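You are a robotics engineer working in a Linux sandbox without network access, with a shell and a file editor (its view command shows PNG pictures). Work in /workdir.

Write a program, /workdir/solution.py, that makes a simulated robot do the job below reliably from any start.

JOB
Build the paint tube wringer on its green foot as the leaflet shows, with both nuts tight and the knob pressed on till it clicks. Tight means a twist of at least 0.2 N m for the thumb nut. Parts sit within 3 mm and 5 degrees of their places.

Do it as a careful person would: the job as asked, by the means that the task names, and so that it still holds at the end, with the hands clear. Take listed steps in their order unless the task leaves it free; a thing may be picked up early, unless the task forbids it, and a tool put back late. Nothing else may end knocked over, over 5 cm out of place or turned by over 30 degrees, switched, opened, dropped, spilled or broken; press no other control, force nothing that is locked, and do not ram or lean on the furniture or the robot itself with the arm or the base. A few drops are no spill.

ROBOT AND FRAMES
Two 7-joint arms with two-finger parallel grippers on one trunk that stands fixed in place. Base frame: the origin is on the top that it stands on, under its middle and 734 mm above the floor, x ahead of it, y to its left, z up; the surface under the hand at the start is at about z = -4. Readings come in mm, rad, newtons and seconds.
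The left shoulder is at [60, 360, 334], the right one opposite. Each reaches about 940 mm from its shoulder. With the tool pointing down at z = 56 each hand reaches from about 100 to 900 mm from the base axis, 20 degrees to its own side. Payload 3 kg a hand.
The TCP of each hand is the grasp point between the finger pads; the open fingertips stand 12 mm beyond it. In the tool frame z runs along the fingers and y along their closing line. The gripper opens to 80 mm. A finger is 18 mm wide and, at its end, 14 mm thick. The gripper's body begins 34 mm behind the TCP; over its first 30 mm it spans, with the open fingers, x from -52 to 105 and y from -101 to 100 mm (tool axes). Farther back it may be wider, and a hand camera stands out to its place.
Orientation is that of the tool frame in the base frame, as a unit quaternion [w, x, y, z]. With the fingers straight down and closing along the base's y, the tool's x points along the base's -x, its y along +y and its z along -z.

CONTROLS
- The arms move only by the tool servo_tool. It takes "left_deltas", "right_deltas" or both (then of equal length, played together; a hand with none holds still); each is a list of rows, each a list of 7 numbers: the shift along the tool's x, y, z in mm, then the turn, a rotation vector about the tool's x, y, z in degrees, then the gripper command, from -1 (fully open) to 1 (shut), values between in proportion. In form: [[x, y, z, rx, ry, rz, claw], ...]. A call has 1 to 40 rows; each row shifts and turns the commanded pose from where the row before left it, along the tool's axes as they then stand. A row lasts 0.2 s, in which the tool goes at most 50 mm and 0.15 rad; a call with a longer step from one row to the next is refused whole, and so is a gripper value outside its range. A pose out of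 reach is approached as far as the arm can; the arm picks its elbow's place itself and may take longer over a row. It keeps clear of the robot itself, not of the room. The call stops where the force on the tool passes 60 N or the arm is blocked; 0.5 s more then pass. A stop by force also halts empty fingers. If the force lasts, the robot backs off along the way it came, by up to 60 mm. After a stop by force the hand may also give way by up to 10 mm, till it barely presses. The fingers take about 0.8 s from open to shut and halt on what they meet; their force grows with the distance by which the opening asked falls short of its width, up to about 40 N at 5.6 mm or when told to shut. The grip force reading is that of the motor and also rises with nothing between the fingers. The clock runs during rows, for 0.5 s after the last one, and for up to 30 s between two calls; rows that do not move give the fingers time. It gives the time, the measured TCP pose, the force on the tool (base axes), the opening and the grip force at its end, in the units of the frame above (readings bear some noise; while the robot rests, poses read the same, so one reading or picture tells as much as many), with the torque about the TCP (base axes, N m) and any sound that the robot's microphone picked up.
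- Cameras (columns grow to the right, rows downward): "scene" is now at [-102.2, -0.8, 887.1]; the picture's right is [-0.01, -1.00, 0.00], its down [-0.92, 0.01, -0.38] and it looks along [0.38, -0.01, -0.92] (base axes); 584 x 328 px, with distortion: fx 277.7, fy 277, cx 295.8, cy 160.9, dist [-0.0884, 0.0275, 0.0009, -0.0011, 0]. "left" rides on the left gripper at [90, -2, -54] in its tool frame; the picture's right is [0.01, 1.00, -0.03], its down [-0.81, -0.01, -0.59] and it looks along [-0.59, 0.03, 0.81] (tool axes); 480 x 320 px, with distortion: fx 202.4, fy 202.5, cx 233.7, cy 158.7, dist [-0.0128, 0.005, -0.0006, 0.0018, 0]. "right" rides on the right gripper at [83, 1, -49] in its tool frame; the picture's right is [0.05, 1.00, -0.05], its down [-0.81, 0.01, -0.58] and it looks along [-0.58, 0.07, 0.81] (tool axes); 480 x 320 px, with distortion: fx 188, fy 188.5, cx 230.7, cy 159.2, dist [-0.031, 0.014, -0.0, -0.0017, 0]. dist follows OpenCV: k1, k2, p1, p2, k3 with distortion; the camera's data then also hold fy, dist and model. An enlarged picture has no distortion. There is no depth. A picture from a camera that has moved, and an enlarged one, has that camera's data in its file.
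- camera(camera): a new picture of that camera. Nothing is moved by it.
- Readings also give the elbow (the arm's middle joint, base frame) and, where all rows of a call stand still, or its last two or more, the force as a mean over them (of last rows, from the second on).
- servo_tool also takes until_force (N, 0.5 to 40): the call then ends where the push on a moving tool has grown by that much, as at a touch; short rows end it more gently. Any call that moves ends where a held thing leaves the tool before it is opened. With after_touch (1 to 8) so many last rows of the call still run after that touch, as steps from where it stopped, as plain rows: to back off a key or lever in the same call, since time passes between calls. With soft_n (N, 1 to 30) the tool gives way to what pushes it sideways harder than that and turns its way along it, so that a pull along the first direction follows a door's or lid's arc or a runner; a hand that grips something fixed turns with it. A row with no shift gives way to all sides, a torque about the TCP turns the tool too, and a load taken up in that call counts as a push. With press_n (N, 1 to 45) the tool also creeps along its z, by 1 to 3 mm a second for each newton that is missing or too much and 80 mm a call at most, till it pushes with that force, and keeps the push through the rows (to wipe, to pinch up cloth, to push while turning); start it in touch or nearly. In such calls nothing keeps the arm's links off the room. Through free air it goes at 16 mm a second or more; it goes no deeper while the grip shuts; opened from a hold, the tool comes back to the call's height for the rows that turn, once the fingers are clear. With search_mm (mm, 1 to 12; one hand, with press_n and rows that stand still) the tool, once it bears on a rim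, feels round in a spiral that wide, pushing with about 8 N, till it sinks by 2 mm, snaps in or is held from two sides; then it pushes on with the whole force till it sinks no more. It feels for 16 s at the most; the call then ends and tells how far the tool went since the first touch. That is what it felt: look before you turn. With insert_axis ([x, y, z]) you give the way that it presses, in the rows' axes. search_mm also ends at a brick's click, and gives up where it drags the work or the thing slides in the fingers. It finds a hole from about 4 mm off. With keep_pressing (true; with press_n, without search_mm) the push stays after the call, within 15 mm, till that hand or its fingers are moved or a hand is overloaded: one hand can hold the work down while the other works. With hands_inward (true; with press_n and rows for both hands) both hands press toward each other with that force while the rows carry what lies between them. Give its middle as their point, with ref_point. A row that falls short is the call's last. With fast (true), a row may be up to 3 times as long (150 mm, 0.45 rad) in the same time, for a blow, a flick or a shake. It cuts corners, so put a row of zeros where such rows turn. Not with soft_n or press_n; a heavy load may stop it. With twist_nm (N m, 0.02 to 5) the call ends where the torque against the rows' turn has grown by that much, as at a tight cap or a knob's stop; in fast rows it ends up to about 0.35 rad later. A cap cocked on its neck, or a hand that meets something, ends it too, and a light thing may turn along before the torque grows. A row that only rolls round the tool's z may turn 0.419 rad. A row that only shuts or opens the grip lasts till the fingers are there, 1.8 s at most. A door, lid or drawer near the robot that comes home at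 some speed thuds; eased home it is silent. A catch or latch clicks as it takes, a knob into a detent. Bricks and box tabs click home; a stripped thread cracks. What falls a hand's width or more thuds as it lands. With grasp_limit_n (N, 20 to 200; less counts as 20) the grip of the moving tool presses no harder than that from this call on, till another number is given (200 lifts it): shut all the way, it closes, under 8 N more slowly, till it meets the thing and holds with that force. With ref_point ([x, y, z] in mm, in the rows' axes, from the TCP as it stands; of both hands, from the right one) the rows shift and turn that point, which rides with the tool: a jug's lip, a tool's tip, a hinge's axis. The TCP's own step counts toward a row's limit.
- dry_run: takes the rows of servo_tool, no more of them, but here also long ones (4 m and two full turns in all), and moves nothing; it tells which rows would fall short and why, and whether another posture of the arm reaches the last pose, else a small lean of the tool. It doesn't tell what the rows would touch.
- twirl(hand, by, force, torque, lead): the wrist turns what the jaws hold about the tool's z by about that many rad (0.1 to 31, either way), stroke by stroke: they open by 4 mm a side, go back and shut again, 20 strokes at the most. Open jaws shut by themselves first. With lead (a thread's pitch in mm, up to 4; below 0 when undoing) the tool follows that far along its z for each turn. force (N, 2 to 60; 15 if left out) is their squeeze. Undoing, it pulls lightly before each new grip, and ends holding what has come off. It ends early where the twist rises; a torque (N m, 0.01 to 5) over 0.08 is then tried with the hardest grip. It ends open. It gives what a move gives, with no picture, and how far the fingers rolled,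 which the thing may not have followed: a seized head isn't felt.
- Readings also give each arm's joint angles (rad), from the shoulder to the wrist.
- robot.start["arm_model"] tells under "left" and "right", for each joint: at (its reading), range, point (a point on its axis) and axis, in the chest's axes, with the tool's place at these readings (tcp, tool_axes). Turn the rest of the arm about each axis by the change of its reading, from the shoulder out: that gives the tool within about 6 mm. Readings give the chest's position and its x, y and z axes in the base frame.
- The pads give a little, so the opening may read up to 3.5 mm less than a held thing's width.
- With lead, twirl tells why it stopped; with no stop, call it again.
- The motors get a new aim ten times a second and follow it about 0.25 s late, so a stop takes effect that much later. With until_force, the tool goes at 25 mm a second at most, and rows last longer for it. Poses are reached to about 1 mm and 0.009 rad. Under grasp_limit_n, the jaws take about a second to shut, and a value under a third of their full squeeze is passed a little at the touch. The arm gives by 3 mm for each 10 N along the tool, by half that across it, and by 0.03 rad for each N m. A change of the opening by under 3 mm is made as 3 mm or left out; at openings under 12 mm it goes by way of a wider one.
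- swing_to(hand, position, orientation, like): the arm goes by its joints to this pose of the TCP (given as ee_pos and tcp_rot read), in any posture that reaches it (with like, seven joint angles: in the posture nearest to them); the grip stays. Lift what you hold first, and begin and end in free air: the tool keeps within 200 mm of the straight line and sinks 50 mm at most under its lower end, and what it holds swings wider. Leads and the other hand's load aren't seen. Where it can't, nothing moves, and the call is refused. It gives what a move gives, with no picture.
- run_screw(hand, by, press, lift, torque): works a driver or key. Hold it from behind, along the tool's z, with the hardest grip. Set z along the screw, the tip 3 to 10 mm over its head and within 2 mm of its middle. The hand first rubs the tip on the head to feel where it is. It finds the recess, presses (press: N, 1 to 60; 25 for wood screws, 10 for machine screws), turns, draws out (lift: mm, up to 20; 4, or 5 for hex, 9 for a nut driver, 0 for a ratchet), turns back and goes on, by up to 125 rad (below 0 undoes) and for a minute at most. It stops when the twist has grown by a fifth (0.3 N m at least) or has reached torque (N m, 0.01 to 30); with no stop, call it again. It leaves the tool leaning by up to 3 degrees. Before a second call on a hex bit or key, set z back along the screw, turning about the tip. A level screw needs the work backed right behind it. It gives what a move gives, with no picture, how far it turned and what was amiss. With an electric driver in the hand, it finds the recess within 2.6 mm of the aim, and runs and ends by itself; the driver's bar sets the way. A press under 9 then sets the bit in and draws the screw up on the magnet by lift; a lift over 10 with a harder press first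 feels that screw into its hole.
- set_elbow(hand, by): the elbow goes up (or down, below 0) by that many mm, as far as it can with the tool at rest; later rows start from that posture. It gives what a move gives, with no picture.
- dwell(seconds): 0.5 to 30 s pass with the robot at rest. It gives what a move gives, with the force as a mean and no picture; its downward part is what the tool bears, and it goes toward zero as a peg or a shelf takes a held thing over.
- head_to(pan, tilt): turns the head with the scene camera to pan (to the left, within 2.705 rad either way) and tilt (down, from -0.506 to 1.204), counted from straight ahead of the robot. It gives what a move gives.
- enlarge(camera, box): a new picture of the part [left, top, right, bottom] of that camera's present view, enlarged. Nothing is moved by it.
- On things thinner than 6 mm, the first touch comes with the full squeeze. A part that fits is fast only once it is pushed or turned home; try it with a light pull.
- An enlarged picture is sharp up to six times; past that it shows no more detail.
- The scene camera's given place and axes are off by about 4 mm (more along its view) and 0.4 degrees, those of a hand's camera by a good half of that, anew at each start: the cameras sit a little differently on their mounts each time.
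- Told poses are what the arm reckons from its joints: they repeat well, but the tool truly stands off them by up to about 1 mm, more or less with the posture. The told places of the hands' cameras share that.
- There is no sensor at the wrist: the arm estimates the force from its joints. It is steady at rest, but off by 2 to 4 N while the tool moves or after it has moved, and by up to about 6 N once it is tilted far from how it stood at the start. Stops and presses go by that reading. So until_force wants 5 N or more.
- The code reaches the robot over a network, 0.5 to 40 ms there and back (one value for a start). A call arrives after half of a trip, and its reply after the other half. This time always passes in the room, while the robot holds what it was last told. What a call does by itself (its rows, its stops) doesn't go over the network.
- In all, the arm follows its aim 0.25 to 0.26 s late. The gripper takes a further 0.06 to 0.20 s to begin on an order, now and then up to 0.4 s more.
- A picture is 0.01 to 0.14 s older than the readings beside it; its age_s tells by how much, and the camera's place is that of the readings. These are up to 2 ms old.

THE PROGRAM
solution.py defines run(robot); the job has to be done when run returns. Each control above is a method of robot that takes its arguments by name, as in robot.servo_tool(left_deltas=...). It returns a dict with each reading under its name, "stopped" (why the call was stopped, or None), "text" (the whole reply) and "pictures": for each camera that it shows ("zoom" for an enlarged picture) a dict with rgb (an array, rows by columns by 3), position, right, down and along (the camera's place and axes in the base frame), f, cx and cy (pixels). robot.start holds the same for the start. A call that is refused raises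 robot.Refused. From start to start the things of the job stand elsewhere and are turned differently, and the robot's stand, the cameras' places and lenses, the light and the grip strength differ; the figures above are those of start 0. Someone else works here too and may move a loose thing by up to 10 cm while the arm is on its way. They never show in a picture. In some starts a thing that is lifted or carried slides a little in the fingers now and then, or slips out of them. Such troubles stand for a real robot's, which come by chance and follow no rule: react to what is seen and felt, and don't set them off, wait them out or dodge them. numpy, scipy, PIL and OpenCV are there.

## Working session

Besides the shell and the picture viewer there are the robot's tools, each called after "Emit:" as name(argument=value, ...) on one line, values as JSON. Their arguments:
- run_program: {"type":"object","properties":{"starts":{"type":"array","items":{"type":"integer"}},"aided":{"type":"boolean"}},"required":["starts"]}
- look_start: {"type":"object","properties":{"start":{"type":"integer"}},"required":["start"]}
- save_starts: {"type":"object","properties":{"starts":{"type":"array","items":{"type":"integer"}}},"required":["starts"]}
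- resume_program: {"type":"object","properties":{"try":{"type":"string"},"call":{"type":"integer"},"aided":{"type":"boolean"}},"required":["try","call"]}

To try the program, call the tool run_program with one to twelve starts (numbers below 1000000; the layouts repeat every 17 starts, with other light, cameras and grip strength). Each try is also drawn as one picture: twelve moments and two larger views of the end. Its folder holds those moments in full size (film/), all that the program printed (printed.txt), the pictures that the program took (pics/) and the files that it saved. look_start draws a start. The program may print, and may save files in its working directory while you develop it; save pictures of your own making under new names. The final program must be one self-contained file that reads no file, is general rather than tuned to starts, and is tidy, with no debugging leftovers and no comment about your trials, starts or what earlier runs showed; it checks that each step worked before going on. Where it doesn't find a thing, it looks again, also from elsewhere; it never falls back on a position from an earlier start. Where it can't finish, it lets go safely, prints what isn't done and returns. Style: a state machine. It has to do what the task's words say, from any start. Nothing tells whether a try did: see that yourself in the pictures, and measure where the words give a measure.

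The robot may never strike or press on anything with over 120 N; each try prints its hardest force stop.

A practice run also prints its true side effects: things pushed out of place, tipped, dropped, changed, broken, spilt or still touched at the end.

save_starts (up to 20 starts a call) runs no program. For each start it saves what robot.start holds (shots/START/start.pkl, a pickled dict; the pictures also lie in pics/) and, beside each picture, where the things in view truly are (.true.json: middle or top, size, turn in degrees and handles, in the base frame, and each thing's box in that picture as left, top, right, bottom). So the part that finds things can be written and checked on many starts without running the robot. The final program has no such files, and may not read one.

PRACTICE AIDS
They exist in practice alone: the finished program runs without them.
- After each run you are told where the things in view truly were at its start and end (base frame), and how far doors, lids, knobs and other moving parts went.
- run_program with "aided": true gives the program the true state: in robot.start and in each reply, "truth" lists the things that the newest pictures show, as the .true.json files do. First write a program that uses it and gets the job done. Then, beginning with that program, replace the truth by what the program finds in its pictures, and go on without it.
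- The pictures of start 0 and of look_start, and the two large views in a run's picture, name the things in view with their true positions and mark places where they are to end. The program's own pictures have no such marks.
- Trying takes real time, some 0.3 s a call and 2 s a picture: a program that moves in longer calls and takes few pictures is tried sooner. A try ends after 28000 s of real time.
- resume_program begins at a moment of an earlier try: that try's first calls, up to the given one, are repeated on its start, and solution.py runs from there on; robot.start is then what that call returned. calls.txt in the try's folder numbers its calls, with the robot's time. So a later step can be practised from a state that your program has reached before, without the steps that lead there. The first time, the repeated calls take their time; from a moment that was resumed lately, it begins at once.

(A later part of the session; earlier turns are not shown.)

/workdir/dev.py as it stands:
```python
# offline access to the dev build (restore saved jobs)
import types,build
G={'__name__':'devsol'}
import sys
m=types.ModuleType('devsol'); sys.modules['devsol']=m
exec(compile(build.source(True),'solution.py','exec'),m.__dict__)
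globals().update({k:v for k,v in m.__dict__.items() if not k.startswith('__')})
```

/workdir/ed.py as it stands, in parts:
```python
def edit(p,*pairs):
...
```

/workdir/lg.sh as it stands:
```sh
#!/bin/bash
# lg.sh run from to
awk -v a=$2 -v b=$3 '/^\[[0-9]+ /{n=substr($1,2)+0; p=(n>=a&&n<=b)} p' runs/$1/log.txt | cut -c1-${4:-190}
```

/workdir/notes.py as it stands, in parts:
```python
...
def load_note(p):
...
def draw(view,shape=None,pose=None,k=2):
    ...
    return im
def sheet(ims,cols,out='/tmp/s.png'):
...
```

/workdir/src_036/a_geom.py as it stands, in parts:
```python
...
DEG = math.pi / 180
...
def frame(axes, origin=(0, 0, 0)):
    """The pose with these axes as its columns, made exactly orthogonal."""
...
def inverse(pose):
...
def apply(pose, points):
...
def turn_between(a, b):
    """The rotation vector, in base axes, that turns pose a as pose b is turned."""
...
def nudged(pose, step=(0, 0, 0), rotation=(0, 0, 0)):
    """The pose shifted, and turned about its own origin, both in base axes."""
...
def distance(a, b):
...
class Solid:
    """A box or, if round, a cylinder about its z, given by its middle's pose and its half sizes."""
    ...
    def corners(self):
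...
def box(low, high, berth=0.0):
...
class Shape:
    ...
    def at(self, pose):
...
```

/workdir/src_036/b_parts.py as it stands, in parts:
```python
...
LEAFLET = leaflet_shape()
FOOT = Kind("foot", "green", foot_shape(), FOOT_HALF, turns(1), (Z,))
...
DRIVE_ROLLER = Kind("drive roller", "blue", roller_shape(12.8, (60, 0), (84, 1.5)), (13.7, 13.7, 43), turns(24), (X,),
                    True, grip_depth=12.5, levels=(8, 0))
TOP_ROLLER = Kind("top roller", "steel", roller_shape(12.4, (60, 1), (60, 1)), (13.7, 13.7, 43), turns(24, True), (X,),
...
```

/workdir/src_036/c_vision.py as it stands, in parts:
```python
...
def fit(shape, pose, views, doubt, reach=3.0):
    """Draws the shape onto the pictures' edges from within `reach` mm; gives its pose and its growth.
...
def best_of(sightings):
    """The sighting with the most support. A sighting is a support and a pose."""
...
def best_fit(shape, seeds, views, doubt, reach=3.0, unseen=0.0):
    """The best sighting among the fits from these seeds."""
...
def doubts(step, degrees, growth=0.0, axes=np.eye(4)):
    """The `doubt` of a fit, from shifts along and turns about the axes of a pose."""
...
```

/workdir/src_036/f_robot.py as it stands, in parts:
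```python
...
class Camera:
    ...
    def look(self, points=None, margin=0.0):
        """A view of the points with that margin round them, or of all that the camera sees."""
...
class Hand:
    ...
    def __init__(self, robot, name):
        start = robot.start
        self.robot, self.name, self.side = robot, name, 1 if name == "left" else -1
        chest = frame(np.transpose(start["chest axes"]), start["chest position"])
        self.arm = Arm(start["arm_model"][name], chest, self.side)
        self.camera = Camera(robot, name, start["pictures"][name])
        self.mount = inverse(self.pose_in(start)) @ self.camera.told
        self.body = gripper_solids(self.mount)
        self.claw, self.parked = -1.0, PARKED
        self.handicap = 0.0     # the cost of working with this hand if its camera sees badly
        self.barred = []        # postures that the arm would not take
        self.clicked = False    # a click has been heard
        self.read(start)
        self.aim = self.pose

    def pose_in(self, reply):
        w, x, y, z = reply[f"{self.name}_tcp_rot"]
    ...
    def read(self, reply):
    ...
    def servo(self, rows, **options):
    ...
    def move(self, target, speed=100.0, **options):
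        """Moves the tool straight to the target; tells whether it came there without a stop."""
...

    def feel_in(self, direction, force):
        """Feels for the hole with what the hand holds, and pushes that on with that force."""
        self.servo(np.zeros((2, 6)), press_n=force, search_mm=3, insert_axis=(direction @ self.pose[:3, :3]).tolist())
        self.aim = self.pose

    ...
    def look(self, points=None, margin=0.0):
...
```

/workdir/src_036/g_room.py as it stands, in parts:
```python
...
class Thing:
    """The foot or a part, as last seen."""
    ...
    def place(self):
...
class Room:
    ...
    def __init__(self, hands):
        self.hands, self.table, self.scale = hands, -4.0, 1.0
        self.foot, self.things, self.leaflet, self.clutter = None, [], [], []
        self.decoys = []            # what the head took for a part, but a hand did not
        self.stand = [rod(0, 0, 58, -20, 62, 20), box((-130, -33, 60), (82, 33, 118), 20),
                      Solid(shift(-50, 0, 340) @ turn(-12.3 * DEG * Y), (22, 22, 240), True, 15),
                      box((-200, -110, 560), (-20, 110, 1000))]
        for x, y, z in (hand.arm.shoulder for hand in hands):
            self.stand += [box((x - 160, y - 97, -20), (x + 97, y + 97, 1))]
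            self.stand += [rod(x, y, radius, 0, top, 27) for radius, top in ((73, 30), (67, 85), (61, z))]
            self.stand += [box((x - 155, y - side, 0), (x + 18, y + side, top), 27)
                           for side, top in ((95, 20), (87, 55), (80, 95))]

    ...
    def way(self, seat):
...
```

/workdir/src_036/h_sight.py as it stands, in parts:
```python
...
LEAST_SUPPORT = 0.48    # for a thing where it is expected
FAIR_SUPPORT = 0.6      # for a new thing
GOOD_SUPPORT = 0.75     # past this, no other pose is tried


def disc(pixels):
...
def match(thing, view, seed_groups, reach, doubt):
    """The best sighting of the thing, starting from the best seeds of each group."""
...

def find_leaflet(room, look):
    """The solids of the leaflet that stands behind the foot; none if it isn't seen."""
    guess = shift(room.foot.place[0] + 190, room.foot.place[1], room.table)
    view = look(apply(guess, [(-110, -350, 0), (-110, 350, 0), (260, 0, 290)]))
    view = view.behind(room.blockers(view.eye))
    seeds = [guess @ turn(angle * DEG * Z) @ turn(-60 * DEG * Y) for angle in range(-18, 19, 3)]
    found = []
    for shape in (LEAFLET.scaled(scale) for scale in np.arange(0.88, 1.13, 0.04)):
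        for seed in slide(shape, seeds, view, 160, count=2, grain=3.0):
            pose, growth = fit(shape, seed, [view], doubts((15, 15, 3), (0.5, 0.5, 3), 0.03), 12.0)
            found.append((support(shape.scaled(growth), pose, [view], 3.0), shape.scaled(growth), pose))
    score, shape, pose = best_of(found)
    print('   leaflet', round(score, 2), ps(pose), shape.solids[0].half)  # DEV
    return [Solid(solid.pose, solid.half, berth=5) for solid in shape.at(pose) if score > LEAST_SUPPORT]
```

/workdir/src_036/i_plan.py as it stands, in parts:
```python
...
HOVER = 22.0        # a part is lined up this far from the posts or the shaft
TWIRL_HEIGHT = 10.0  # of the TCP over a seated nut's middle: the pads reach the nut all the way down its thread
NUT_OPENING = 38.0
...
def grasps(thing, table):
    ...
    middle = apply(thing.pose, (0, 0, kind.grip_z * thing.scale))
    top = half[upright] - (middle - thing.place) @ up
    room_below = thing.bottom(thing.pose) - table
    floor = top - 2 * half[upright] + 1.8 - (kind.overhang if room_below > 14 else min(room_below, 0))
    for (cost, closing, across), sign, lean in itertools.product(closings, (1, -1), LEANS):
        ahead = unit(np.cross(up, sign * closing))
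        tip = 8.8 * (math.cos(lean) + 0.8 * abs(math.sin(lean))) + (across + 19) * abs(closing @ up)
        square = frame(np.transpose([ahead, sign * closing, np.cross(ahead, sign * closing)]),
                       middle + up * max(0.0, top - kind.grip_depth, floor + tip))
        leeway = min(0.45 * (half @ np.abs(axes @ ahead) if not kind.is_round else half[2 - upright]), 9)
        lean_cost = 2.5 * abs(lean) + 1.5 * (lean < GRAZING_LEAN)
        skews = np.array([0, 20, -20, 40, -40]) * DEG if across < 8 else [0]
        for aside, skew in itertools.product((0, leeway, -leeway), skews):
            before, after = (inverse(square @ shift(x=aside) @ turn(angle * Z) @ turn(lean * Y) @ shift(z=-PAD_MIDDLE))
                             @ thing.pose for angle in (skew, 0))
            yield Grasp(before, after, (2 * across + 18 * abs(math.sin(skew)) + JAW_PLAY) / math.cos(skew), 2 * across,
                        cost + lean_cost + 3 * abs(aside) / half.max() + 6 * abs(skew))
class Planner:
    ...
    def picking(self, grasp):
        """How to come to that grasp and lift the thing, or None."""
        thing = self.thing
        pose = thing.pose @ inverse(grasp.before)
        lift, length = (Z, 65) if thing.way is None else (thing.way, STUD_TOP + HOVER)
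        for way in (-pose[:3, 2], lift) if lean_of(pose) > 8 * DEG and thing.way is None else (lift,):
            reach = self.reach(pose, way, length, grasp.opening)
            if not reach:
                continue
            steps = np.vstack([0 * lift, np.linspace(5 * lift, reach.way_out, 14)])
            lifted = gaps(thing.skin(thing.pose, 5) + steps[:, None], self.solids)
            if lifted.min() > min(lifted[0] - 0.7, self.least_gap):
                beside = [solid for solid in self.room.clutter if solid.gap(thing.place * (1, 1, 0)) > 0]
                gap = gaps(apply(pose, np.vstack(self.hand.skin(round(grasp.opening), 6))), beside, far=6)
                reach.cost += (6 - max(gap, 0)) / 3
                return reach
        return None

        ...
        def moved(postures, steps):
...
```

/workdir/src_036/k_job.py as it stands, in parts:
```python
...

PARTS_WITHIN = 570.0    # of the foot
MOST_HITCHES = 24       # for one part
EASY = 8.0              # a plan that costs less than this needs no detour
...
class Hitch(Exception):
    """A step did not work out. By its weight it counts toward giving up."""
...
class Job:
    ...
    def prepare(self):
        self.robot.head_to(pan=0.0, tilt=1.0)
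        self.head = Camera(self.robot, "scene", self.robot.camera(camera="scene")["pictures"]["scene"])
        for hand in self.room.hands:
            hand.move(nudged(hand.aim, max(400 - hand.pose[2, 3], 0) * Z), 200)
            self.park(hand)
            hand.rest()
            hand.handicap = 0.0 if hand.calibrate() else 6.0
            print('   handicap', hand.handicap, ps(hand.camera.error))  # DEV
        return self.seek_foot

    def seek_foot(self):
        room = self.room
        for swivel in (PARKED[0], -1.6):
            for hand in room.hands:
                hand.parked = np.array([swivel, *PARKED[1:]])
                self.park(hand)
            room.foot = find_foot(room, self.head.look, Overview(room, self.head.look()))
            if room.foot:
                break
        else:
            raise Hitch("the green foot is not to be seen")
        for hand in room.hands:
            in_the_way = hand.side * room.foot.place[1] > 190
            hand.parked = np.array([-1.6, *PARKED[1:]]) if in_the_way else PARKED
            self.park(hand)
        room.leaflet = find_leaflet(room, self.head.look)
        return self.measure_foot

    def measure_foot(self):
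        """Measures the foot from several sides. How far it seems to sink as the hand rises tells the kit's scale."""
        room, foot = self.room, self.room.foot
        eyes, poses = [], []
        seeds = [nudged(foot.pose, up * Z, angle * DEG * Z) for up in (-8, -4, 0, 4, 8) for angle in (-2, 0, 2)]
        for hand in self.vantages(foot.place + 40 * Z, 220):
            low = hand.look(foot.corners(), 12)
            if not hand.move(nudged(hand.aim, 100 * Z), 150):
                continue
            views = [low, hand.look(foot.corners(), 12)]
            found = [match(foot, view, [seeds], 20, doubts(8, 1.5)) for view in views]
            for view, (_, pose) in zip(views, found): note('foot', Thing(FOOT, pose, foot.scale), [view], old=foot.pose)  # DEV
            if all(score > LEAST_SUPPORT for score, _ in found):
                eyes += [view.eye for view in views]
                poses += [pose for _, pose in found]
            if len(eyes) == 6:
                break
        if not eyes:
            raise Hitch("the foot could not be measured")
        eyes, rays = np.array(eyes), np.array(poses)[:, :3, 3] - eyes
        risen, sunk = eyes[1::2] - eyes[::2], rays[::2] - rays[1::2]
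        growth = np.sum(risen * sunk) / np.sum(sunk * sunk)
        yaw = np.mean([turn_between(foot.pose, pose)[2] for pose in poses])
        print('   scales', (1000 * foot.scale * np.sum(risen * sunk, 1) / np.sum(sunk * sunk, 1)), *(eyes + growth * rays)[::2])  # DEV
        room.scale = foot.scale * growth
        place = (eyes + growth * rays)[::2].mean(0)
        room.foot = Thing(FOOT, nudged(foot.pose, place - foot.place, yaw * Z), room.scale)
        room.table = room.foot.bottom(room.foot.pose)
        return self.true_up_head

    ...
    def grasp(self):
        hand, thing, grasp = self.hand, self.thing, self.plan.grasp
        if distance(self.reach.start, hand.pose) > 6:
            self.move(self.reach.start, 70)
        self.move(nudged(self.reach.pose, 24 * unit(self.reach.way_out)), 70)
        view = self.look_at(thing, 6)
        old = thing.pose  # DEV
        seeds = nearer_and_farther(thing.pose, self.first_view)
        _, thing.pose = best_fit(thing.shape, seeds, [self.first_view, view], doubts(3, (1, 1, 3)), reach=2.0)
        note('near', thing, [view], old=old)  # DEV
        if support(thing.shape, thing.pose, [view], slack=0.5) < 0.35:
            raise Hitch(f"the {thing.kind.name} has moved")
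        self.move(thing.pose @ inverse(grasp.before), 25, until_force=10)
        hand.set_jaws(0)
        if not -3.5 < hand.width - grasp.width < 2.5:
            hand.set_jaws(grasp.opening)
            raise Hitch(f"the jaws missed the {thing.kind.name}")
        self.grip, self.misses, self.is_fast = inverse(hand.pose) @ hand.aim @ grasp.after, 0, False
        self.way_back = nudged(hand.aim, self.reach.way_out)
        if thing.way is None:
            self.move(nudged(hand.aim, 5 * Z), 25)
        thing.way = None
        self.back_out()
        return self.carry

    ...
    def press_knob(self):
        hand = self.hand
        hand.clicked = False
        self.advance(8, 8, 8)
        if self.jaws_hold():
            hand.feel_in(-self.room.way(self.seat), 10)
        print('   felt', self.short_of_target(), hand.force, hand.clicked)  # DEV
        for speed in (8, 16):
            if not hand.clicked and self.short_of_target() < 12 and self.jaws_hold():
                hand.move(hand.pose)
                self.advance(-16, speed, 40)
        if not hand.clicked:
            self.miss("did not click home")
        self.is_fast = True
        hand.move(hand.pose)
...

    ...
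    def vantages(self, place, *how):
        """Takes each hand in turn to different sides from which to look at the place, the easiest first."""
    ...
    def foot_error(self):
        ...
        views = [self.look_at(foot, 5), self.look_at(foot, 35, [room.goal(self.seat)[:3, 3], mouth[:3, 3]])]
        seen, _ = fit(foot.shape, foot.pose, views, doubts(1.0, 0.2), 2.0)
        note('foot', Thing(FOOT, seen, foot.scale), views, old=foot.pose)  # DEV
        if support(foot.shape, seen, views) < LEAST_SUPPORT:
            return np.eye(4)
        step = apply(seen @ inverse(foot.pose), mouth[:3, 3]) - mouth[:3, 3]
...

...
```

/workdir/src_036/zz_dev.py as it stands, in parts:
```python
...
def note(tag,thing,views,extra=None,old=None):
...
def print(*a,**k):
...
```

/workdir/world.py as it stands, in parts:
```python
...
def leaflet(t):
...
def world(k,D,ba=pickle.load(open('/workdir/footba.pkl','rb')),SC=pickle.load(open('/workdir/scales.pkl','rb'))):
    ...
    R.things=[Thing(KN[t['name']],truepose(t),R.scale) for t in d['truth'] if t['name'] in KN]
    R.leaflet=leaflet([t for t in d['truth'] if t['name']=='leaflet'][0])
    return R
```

```bash
cd /workdir; sed -i 's/room\.leaflet/room.backdrop/g; s/self\.leaflet/self.backdrop/g' src/*.py; cat > /tmp/e.py <<'E'
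from ed import edit
edit('h_sight.py',(('def find_leaflet','    guess = shift'),'''def find_backdrop(room, look):
    """The leaflet behind the foot, the wall at its back, and bounds that keep the arms out of the rest of the room."""
'''),
('''    return [Solid(solid.pose, solid.half, berth=5) for solid in shape.at(pose) if score > LEAST_SUPPORT]
''','''    sheet, = shape.at(pose) if score > LEAST_SUPPORT else LEAFLET.at(seeds[len(seeds) // 2])
    wall = frame(room.foot.pose[:3, :3], apply(sheet.pose, sheet.half * (1, 0, -1)) * (1, 1, 0))
    solids = [Solid(sheet.pose, sheet.half, berth=5), box((0, -1500, 0), (300, 1500, 1400)).moved(wall)]
    for side in (-1, 1):
        bound = max(side * room.foot.place[1], 130) + PARTS_WITHIN + 120
        solids += [box((-200, side * (PARTS_WITHIN + 120), 0), (0, side * 1500, 290)).moved(wall),
                   box((-900, side * bound, 0), (1000, side * (bound + 500), 1400))]
    return solids
'''),
('''GOOD_SUPPORT = 0.75     # past this, no other pose is tried
''','''GOOD_SUPPORT = 0.75     # past this, no other pose is tried
PARTS_WITHIN = 570.0    # of the foot
'''))
edit('k_job.py',('PARTS_WITHIN = 570.0    # of the foot\n',''),('find_leaflet','find_backdrop'),
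('nudged(hand.aim, max(400 - hand.pose[2, 3], 0) * Z), 200','nudged(hand.aim, max(400 - hand.pose[2, 3], 0) * Z - 80 * X), 200'),
(('        """Measures the foot from several','        room.table = room.foot'),'''        """Measures the foot from several sides. Where the lines of sight meet tells the kit's scale."""
        room, foot = self.room, self.room.foot
        eyes, poses = [], []
        seeds = [nudged(foot.pose, up * Z, angle * DEG * Z) for up in (-8, -4, 0, 4, 8) for angle in (-2, 0, 2)]
        for hand in self.vantages(foot.place + 40 * Z, 220):
            view = hand.look(foot.corners(), 12)
            score, pose = match(foot, view, [seeds], 20, doubts(8, 1.5))
            note('foot', Thing(FOOT, pose, foot.scale), [view], old=foot.pose)  # DEV
            if score > LEAST_SUPPORT:
                eyes.append(view.eye)
                poses.append(pose)
            if len(eyes) == 3:
                break
        if len(eyes) < 2 or np.ptp(eyes, axis=0).max() < 100:
            raise Hitch("the foot could not be measured")
        rays = np.array(poses)[:, :3, 3] - eyes
        spread = rays - rays.mean(0)
        growth = -np.sum(eyes * spread) / np.sum(spread ** 2)
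        yaw = np.mean([turn_between(foot.pose, pose)[2] for pose in poses])
        print('   scale %.3f' % (foot.scale * growth), *(eyes + growth * rays))  # DEV
        room.scale, place = foot.scale * growth, (eyes + growth * rays).mean(0)
        room.foot = Thing(FOOT, nudged(foot.pose, place - foot.place, yaw * Z), room.scale)
'''),
('''        self.move(thing.pose @ inverse(grasp.before), 25, until_force=10)
''','''        pose = thing.pose @ inverse(grasp.before)
        if not hand.move(pose, 25, until_force=10):
            if distance(hand.pose, pose) > thing.kind.overhang:
                raise Hitch(f"the fingers did not come round the {thing.kind.name}")
            self.move(nudged(hand.pose, 1.2 * Z), 25)
'''),
('inverse(hand.pose) @ hand.aim @ grasp.after','inverse(hand.pose) @ pose @ grasp.after'),
('hand.feel_in(-self.room.way(self.seat), 10)','hand.feel_in(-self.room.way(self.seat), 10, 5 if self.misses else 3)'),
(('        seen, _ = fit(foot.shape','            return np.eye(4)'),'''        score, seen = best_fit(foot.shape, [foot.pose], views, doubts(1.0, 0.2), 2.0)
        if score < FAIR_SUPPORT:
            seeds = [nudged(foot.pose, step) for step in itertools.product((-2, 2), repeat=3)]
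            other_score, other = best_fit(foot.shape, seeds, views, doubts(1.0, 0.2), 2.0)
            score, seen = best_of([(score, seen), (other_score - 0.2, other)])
        note('foot', Thing(FOOT, seen, foot.scale), views, score, foot.pose)  # DEV
        if score < LEAST_SUPPORT:
'''))
edit('f_robot.py',(('    def feel_in','        self.aim = self.pose\n\n    def twirl'),'''    def feel_in(self, direction, force, width=3):
        """Feels that widely for the hole with what the hand holds, and pushes that on with that force."""
        axis = (direction @ self.pose[:3, :3]).tolist()
        self.servo(np.zeros((2, 6)), press_n=force, search_mm=width, insert_axis=axis)
'''))
edit('i_plan.py',('TWIRL_HEIGHT = 10.0','TWIRL_HEIGHT = 11.0'),('top - kind.grip_depth,','top - kind.grip_depth * thing.scale,'))
s=open('src/b_parts.py').read().replace('grip_depth=12.5','grip_depth=11.7'); open('src/b_parts.py','w').write(s)
s=open('world.py').read().replace("    R.leaflet=leaflet([t for t in d['truth'] if t['name']=='leaflet'][0])\n","""    sheet,=leaflet([t for t in d['truth'] if t['name']=='leaflet'][0]); room=R
    wall = frame(room.foot.pose[:3, :3], apply(sheet.pose, sheet.half * (1, 0, -1)) * (1, 1, 0))
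    solids = [Solid(sheet.pose, sheet.half, berth=5), box((0, -1500, 0), (300, 1500, 1400)).moved(wall)]
    for side in (-1, 1):
        bound = max(side * room.foot.place[1], 130) + PARTS_WITHIN + 120
        solids += [box((-200, side * (PARTS_WITHIN + 120), 0), (0, side * 1500, 290)).moved(wall),
                   box((-900, side * bound, 0), (1000, side * (bound + 500), 1400))]
    R.backdrop=solids
"""); open('world.py','w').write(s)
E
python3 - < /tmp/e.py; python3 build.py
(python3 - 0 1 2 3 4 5 6 7 < plantest.py > /tmp/p1 2>&1 & python3 - 8 9 10 11 12 13 14 15 16 < plantest.py > /tmp/p2 2>&1; wait); cat /tmp/p1 /tmp/p2
```

```text
0 15s 3s r0/0:2.4[24] r0/0:5.6[42] l15/33:5.0[22] l0/0:2.7[31] r0/0:3.5[41] l0/0:1.4[22] l0/0:2.8[22] l0/0:5.2[32] r0/0:0.4[22] l15/15:5.0[32] l0/0:5.1[42] r15/15:4.6[12]
1 27s 5s l0/0:4.9[32] l30/30:5.9[25] l0/0:2.9[22] l0/0:2.9[32] l0/0:3.0[32] l0/15:1.3[22] r0/0:2.0[32] l0/0:2.0[42] r0/0:0.6[22] l15/15:5.9[52] r30/30:7.0[13] r15/21:8.2[23]
2 61s 10s PRE ASIDE(top block [ 196. -456.] r30/30:10.6[12] ->[ 396. -605.]) r30/30:7.7[22] r49/49:13.1[21] r15/33:5.4[23] r0/0:4.3[26] r30/30:7.3[11] r0/15:2.0[22] r0/0:3.4[16] r0/0:9.3[26] r0/0:9.6[13] r0/0:5.8[12] r38/38:7.6[22] r15/15:2.5[11]
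3 61s 3s PRE ASIDE(drive roller [ 390. -133.] ->[ 390. -133.]) l15/15:8.2[33] l15/15:7.4[22] ASIDE(drive roller [ 390. -133.] ->[ 390. -133.]) FAIL(drive roller [ 389.78 -133.42]) r15/15:5.1[12] r15/15:5.8[21] r15/15:2.7[22] r15/15:4.7[12] l0/0:5.3[22] r15/15:3.6[12] r0/0:5.0[22] r15/15:12.0[12] r15/21:6.3[31]
4 25s 3s PRE ASIDE(top block [363.   6.] l15/15:5.9[31] ->[288. -87.]) l0/0:4.1[22] r0/0:4.4[32] r0/0:3.6[42] l0/0:2.5[11] l0/0:2.6[22] l0/0:1.6[22] l0/0:0.6[21] l0/0:1.2[32] l0/0:0.7[22] r15/15:4.8[21] l15/15:7.3[41] r30/33:4.0[24]
5 22s 4s r0/0:2.8[31] l44/44:6.4[22] r0/0:5.4[52] l0/0:3.3[32] r0/0:3.5[32] l15/0:1.5[11] r0/0:1.0[22] r0/0:3.7[32] l0/0:1.2[32] l0/0:3.4[32] l21/21:11.8[41] r15/15:4.4[21]
6 20s 3s l0/0:5.0[23] r15/15:5.4[32] l0/0:3.6[22] r0/0:4.2[22] l0/0:4.4[32] l0/0:1.1[22] r15/15:5.0[32] r30/30:5.6[54] r0/0:0.6[22] r0/0:4.0[12] l15/15:4.5[33] r33/33:5.1[21]
7 14s 2s r15/15:5.6[12] r44/44:5.2[13] r0/15:2.7[22] l0/0:3.6[21] r0/0:2.6[21] l0/15:2.2[21] r30/30:5.6[11] l0/0:5.1[22] r0/0:1.2[12] l0/0:4.7[22] r15/15:5.0[12] r15/33:6.2[13]
8 23s 3s r0/0:5.0[42] r15/15:7.2[32] r0/0:5.3[32] r0/0:2.0[33] l15/15:2.7[32] l0/0:0.5[22] l0/0:1.1[22] l15/15:6.6[32] l0/0:2.0[41] r0/0:3.9[22] r0/0:3.6[22] r21/15:5.9[11]
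9 18s 3s l0/0:3.6[23] r0/0:4.3[32] l0/15:2.8[22] l15/15:3.5[22] l15/15:4.0[22] l0/0:1.3[21] r0/0:1.7[21] l0/0:2.8[32] r0/0:0.6[22] l0/0:4.3[42] r30/30:6.3[12] r30/33:3.6[23]
10 13s 4s l0/0:3.4[22] r0/0:3.4[32] l0/0:3.8[22] l0/0:4.3[32] l15/15:4.5[22] l0/0:0.8[21] r0/0:2.6[42] l0/0:4.1[32] l0/0:2.1[42] l0/0:3.9[32] l15/15:4.9[32] r30/33:3.7[11]
11 28s 4s l0/0:3.1[22] l30/30:5.9[34] l0/15:2.5[22] r15/15:4.3[32] l15/15:6.0[31] l0/15:1.5[23] r0/0:2.9[61] r49/49:13.4[12] r0/0:0.5[22] r0/0:5.6[32] r15/15:8.2[22] r30/33:4.8[23]
12 15s 4s l0/0:2.8[32] l0/0:4.9[52] r0/0:3.8[22] r44/44:5.9[15] r0/0:6.0[42] r0/0:0.7[22] l0/0:1.0[22] l0/0:1.7[31] r0/0:0.9[22] r15/15:4.2[21] l15/15:4.4[33] l15/21:3.3[23]
13 26s 5s l0/0:2.6[22] r0/0:3.8[32] l15/21:4.1[12] l15/15:4.4[34] r15/15:6.8[33] l0/0:3.1[11] r0/0:2.4[32] r15/15:6.5[32] r0/0:0.8[23] r0/0:3.3[33] r0/0:5.2[21] r15/21:3.2[21]
14 31s 7s r0/0:4.1[22] r15/15:6.9[32] r0/0:3.4[32] l0/0:3.9[51] l38/38:8.0[12] l0/30:2.8[42] r0/0:2.2[22] r15/15:5.5[42] l15/15:2.9[12] l15/15:4.5[32] l38/38:7.7[32] l21/21:4.4[11]
15 21s 3s r0/0:3.3[21] r15/15:5.8[43] r0/0:4.0[52] l0/0:2.8[22] l15/15:4.9[32] l0/0:1.2[11] r0/0:2.5[42] l0/0:6.4[22] l0/0:0.6[32] r0/0:4.4[22] r15/15:5.1[24] r15/21:2.5[22]
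16 19s 5s r0/0:5.3[22] l0/0:5.5[42] l0/0:2.3[25] l0/0:3.2[32] r0/0:3.9[51] l0/15:1.8[25] r0/0:1.8[22] r0/0:2.3[41] r0/0:0.6[22] l0/0:3.6[22] r15/15:4.3[23] r15/21:6.4[14]
```

```bash
cd /workdir; grep -n "roller" runs/036_start37/log.txt | cut -c1-170; grep -n "roller" runs/032_start3/log.txt | cut -c1-170 | head -30; cat > /tmp/a.py <<'E'
from notes import *
import re
log=open('runs/036_start37/log.txt').read()
ims=[]
for n in re.findall(r'^   (\d+) (?:part|near) (?:drive|top) roller',log,re.M)[:4]:
    d=load_note('runs/036_start37/n%s.pkl'%n)
    for v in d['views']: ims.append(draw(v,d['thing'].shape,d['pose'],1.4))
sheet(ims,2)
E
python3 - < /tmp/a.py
```

```text
20:   009 scan_blue drive roller [ 398.4 -129.7   20.1] [ 46.5 -83.7  69.4] sup 0.99/211 [0.81 1.  ]
23:   012 scan_steel top roller [ 449.9 -143.5   14.3] [ 58.  -75.4  58.3] sup 0.67/191 [0.64 1.  ]
24:   013 scan_steel top roller [ 439.7 -183.1   14.8] [ 58.9 -75.3  59. ] sup 0.56/111 [0.44 1.  ]
25:   014 scan_steel top roller [ 460.8 -105.2   14.6] [ 57.  -76.3  57. ] sup 0.48/105 [0.37 1.  ]
90:[135 250s] approach drive roller [ 398. -130.   20.] right cost 3.9 lean 2
92:   048 part drive roller d [ 2.9 -0.6 -3.6] [ 2.  -0.6  1.1] sup 1.06/186 1.01
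93:   049 part top roller d [ 6.4 -1.6  1. ] [-0.2  0.1 -0.8] sup 0.96/125 0.897
95:   050 near drive roller d [ 0.   0.  -0.2] [ 0.2 -0.  -0. ] sup 1.07/168 
97:   051 held drive roller d [ 0.  -0.2  0.4] [-0.7  0.2  0. ] sup 0.90/140 -0.8
99:   052 held drive roller d [-0.2  0.4  0.2] [ 0.2  0.  -0.1] sup 0.83/139 -0.8
103:   054 held drive roller d [0.4 0.  0.1] [ 0.2  0.  -0.2] sup 0.94/92 -0.8
107:   056 check drive roller d [-1.   0.8  0. ] [-0.1 -0.  -0.2] sup 1.02/168 
152:[222 370s] approach top roller [ 456. -145.   15.] right cost 2.8 lean 14
154:   075 part top roller d [-0.4  0.3  1.2] [ 0.5 -0.1  0.3] sup 0.87/136 0.866
156:   076 near top roller d [-0.5 -1.5  1.5] [-0.6  0.2  0. ] sup 0.42/135 
158:   077 held top roller d [ 0.2 -0.1 -0.7] [ 0.9 -0.2  0.1] sup 0.52/124 -0.8
160:   078 held top roller d [-0.1  0.4 -0.5] [0.  0.  0.1] sup 0.69/124 -0.8
164:   080 held top roller d [ 0.1 -0.4 -0.2] [-0. -0.  0.] sup 0.69/109 -0.8
168:   082 check top roller d [-0.9 -0.3 -0.4] [-0.3 -0.  -0.3] sup 0.78/123 
20:   009 scan_blue drive roller [ 403.3 -132.2   10.2] [ 58.1 -76.1  57.8] sup 0.92/216 [0.92]
24:   013 scan_steel top roller [ 450.3 -145.4   13.5] [ 57.4 -76.5  57. ] sup 0.62/191 [0.62]
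25:   014 scan_steel top roller [ 450.  -145.4   13.5] [ 59.9 -75.1  59.6] sup 0.60/114 [0.48]
26:   015 scan_steel top roller [ 413.9 -176.7   14.1] [ 56.2 -76.6  56.2] sup 0.41/147 [0.37]
110:   063 part drive roller d [-2.9  1.8  4.8] [-0.4  0.1 -0.2] sup 0.99/197 0.986
111:   064 part top roller d [ 4.8 -0.2  1.4] [-0.1  0.   0.9] sup 0.96/164 0.964
113:Hitch: no hand can get at the drive roller.
116:[166 293s] approach drive roller [ 400. -130.   15.] right cost 3.7 lean 0
118:   066 part drive roller d [-0.2 -0.7  0.9] [-0.2  0.1  0.1] sup 0.81/173 0.81
119:   067 part top roller d [ 0.2 -1.1 -0. ] [-0.   0.   0.2] sup 0.73/127 0.7
124:   071 near drive roller d [-0.3  0.2 -0.1] [-0.  0. -0.] sup 0.77/151 
126:   072 held drive roller d [-0.3 -0.2  0.6] [ 0.3 -0.1  0.1] sup 0.74/111 -1.23
128:   073 held drive roller d [-0.6 -0.2 -0.1] [ 0.4  0.  -0.1] sup 0.74/110 -1.23
135:   075 held drive roller d [ 0.2 -0.2  0.7] [-2.3 -0.2  0.2] sup 0.85/85 -1.23
139:   077 check drive roller d [-1.3  0.4 -0.6] [-0.4 -0.  -0.4] sup 0.81/152 
166:   089 part top roller d [-2.6  4.7  0.4] [ 0.2 -0.  -0.4] sup 0.65/139 0.649
196:[275 489s] approach top roller [ 453. -142.   15.] right cost 2.6 lean 15
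198:   110 part top roller d [ 2.  -2.2  0.5] [-0.5  0.1 -0. ] sup 0.77/136 0.767
201:   112 near top roller d [ 0.5  2.3 -2. ] [ 1.  -0.3  0.2] sup 0.47/134 
203:   113 held top roller d [-1.1 -3.   3.3] [-0.7  0.2 -0. ] sup 0.56/128 -1.03
205:   114 held top roller d [-0.3 -0.2  0.1] [ 0.9  0.1 -0.5] sup 0.69/128 -1.03
212:   116 held top roller d [-0.2  1.   0.1] [ 5.   0.4 -1.2] sup 0.61/76 -1.23
216:   118 check top roller d [ 0.4 -1.3 -0.1] [-0.2 -0.   0.2] sup 0.75/115 
```

View /tmp/s.png

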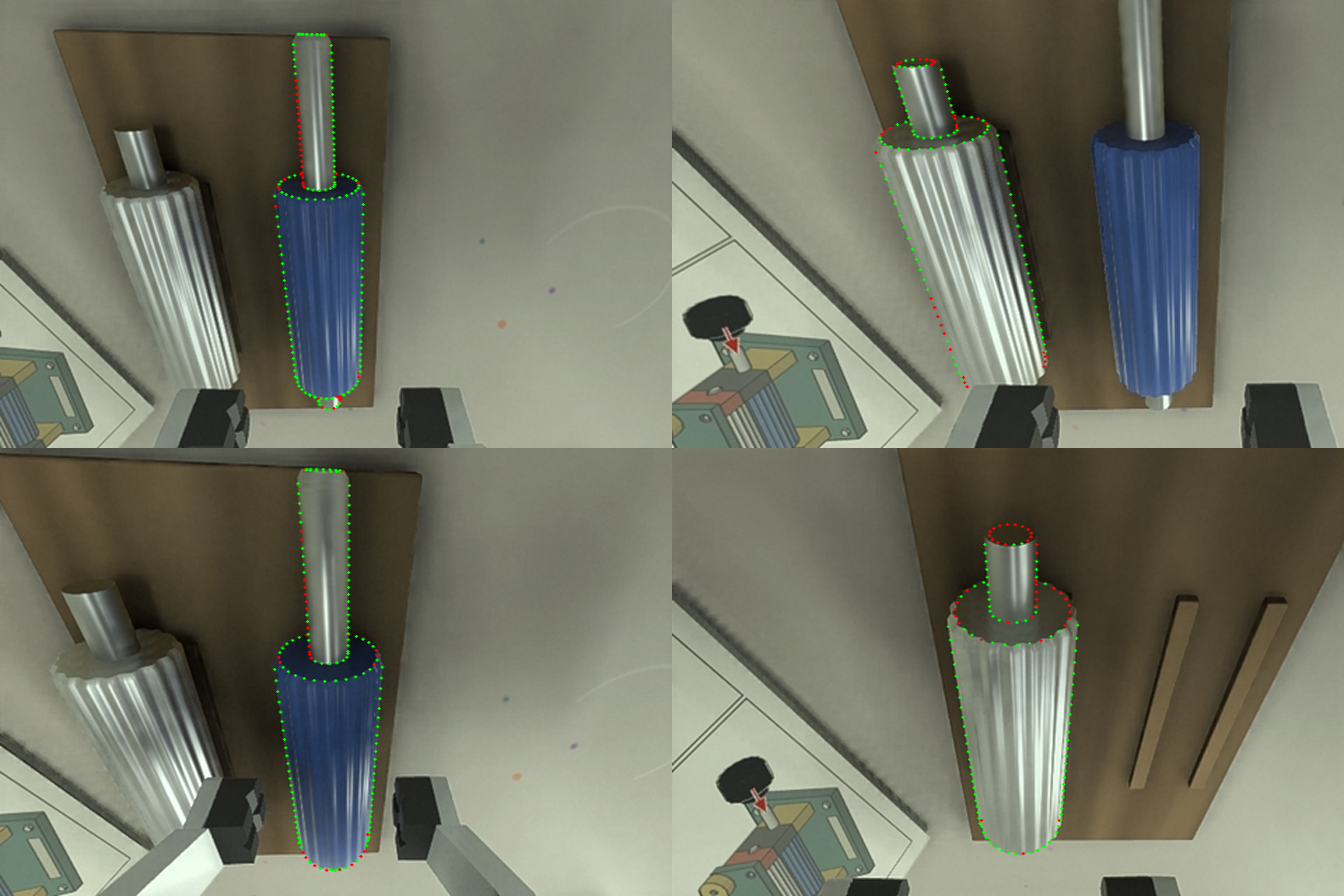

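```bash
cd /workdir; grep -h "near top roller\|held top roller" runs/036_start*/log.txt | cut -c1-120; cat > /tmp/a.py <<'E'
from notes import *
ims=[]
for r,n in (('036_start37',76),('036_start37',78),('032_start3',112),('032_start3',114)):
    d=load_note('runs/%s/n%03d.pkl'%(r,n))
    for v in d['views']: ims.append(draw(v,d['thing'].shape,d['pose'],2))
sheet(ims,2)
E
python3 - < /tmp/a.py
```

```text
   069 near top roller d [0.  0.1 0.1] [-0.1  0.  -0. ] sup 0.77/136 
   070 held top roller d [ 0.7 -1.2  1.1] [-0.2  0.1  0.2] sup 0.56/117 -0.952
   071 held top roller d [-0.5  0.1 -0. ] [ 0.2 -0.  -0.2] sup 0.66/118 -0.952
   073 held top roller d [0.4 0.8 0.7] [ 0.4 -0.  -0.4] sup 0.62/99 -0.952
   075 near top roller d [-0.1 -0.   0.1] [-0.  -0.  -0.1] sup 0.71/135 
   076 held top roller d [-0.1 -0.6  0.8] [-0.  -0.  -0.1] sup 0.68/122 -0.314
   077 held top roller d [-0.  -0.1 -0.2] [-0.4 -0.  -0. ] sup 0.72/122 -0.314
   079 held top roller d [ 0.3 -0.4  0.2] [0.1 0.  0.4] sup 0.73/84 -0.314
   084 near top roller d [-0.1  0.   0.2] [0.1 0.  0. ] sup 0.81/136 
   086 near top roller d [-0.  -0.1  0.1] [-0.1 -0.   0. ] sup 0.62/136 
   087 held top roller d [ 0.2 -0.5 -0. ] [-0. -0.  0.] sup 0.58/106 -1.311
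   088 held top roller d [ 0.1 -0.3 -0.1] [-0.6  0.  -0.1] sup 0.62/107 -1.311
   090 held top roller d [-0.4 -1.5 -0.6] [-1.3  0.1  1.3] sup 0.58/76 -1.311
   076 near top roller d [-0.5 -1.5  1.5] [-0.6  0.2  0. ] sup 0.42/135 
   077 held top roller d [ 0.2 -0.1 -0.7] [ 0.9 -0.2  0.1] sup 0.52/124 -0.8
   078 held top roller d [-0.1  0.4 -0.5] [0.  0.  0.1] sup 0.69/124 -0.8
   080 held top roller d [ 0.1 -0.4 -0.2] [-0. -0.  0.] sup 0.69/109 -0.8
   093 near top roller d [-0.3 -0.3  0.7] [-0.4  0.1 -0. ] sup 0.67/136 
   094 held top roller d [-0.7 -0.2 -0.2] [-0.7  0.1  0.1] sup 0.72/109 -0.564
   095 held top roller d [0.1 0.1 0. ] [ 0.1 -0.  -0. ] sup 0.59/110 -0.564
   097 held top roller d [-0.1 -0.2  0.2] [-0.5  0.1  0. ] sup 0.59/96 -0.564
   070 near top roller d [ 0.1 -0.2  0.6] [-0.3 -0.   0.1] sup 0.73/135 
   071 held top roller d [-1.3 -0.3  0.6] [-0.2 -0.   0.1] sup 0.76/120 -0.986
   072 held top roller d [0.1 0.4 0.3] [ 0.  -0.   0.1] sup 0.80/120 -0.986
   074 held top roller d [0.2 0.1 0.1] [-2.6  0.  -0.3] sup 0.70/106 -0.986
   083 near top roller d [ 0.1 -0.2  0.7] [-0.2 -0.  -0. ] sup 0.80/136 
   084 held top roller d [-0.   0.1  0.3] [-0.2 -0.   0.1] sup 0.77/116 -1.487
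   085 held top roller d [-0.2 -0.  -0.3] [-0.2 -0.   0. ] sup 0.78/116 -1.487
   087 held top roller d [-0.   0.2  0.5] [-0.3 -0.  -0.1] sup 0.71/88 -1.487
   072 near top roller d [-0.  -0.   0.1] [ 0.1  0.  -0. ] sup 0.90/135 
   073 held top roller d [ 0.6 -0.2 -0.2] [ 0.   0.  -0.1] sup 0.84/121 -0.67
   074 held top roller d [-0.1  0.4  0.1] [-0.1 -0.   0. ] sup 0.76/121 -0.67
   076 held top roller d [ 0.1 -0.1  0.6] [ 0.2  0.  -0.1] sup 0.88/68 -0.67
   073 near top roller d [0.3 0.2 0.7] [ 0.1 -0.   0. ] sup 0.82/135 
   074 held top roller d [-0.1 -0.  -0.6] [-0.1  0.  -0.2] sup 0.84/117 -1.043
   075 held top roller d [ 0.1 -0.1  0.2] [-0.2  0.  -0. ] sup 0.76/117 -1.043
   077 held top roller d [-0.1 -0.2 -0.4] [-0.1  0.   0.1] sup 0.87/96 -1.043
   076 near top roller d [-0.3 -0.   0.3] [-0.3 -0.1 -0.1] sup 0.77/135 
   077 held top roller d [-0.8  0.1 -0.1] [0.1 0.  0.2] sup 0.85/99 -0.622
   078 held top roller d [-0.1  0.2  0.3] [ 0.1  0.  -0. ] sup 0.80/101 -0.622
   080 held top roller d [-0.2 -0.3  0.3] [-0.1 -0.   0.2] sup 0.88/61 -0.622
   073 near top roller d [0.2 0.5 0.9] [ 0.2 -0.1 -0. ] sup 0.68/135 
   074 held top roller d [-0.3  0.3 -0.1] [-0.4  0.2  0. ] sup 0.63/106 -0.628
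   075 held top roller d [ 0.3  0.  -0.1] [0.1 0.  0.1] sup 0.63/106 -0.628
   077 held top roller d [-0.3  1.1  0.7] [ 0.6  0.  -0.3] sup 0.68/90 -0.628
   087 near top roller d [-0.  -0.1  0.3] [ 0.3 -0.1  0.1] sup 0.85/135 
   088 held top roller d [ 0.4 -0.2 -0.5] [-0.2  0.1 -0.1] sup 0.89/91 -0.899
   089 held top roller d [0.1 0.1 0. ] [ 0.1  0.  -0. ] sup 0.79/91 -0.899
   091 held top roller d [-0.  -0.3 -0.2] [ 0.  0. -0.] sup 0.90/67 -0.899
```

View /tmp/s.png

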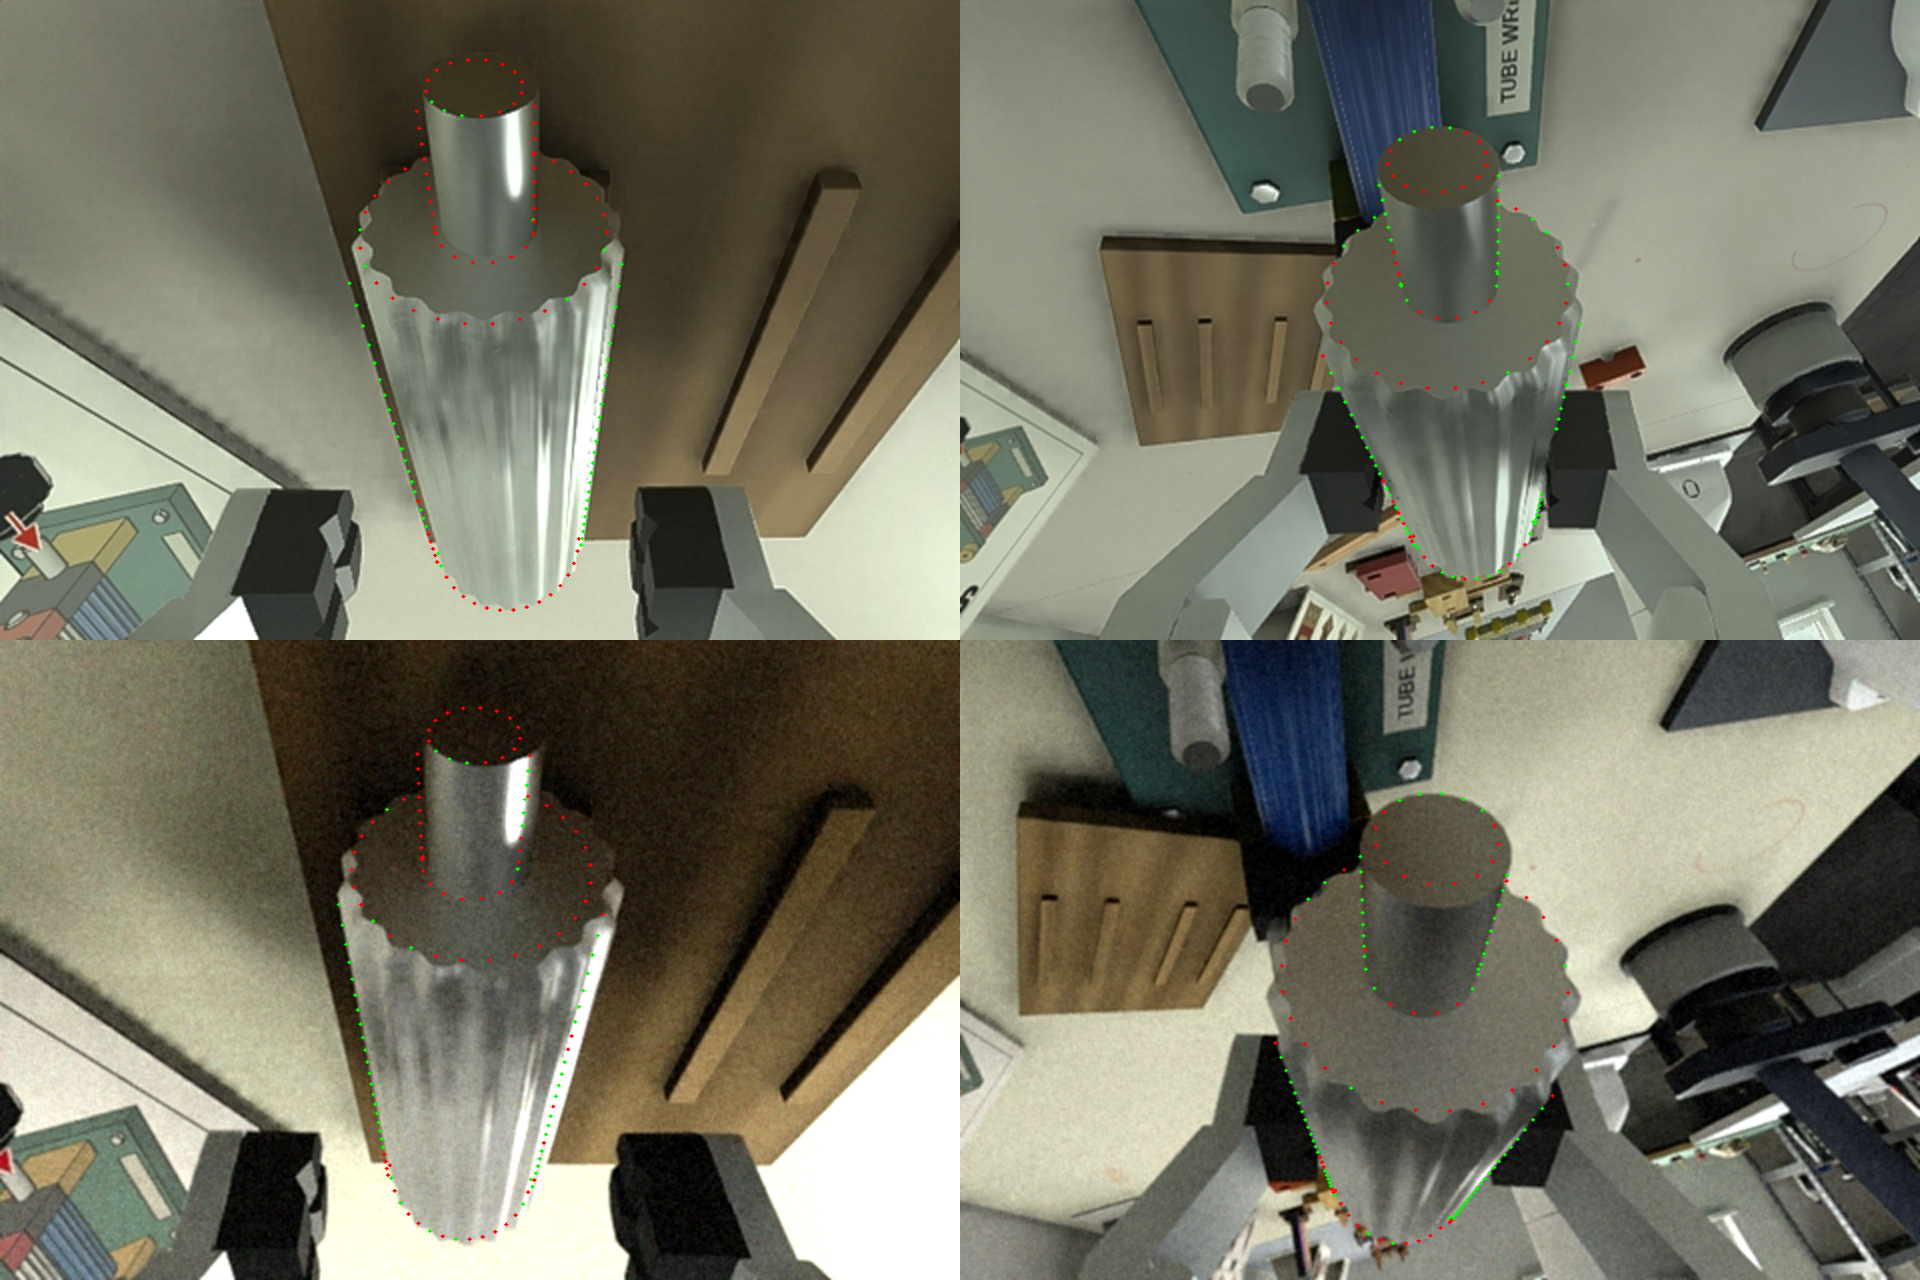

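```bash
cd /workdir; cat > /tmp/a.py <<'E'
from notes import *
import re
ims=[]
for r in sorted(glob.glob('runs/036_start*')):
    n=re.findall(r'^   (\d+) held top roller',open(r+'/log.txt').read(),re.M)[1]
    d=load_note('%s/n%s.pkl'%(r,n)); v=d['views'][0]
    ims.append(draw(v,d['thing'].shape,d['pose'],1.6)[:400,200:560])
sheet(ims,4)
E
python3 - < /tmp/a.py
```

```text
(no output)
```

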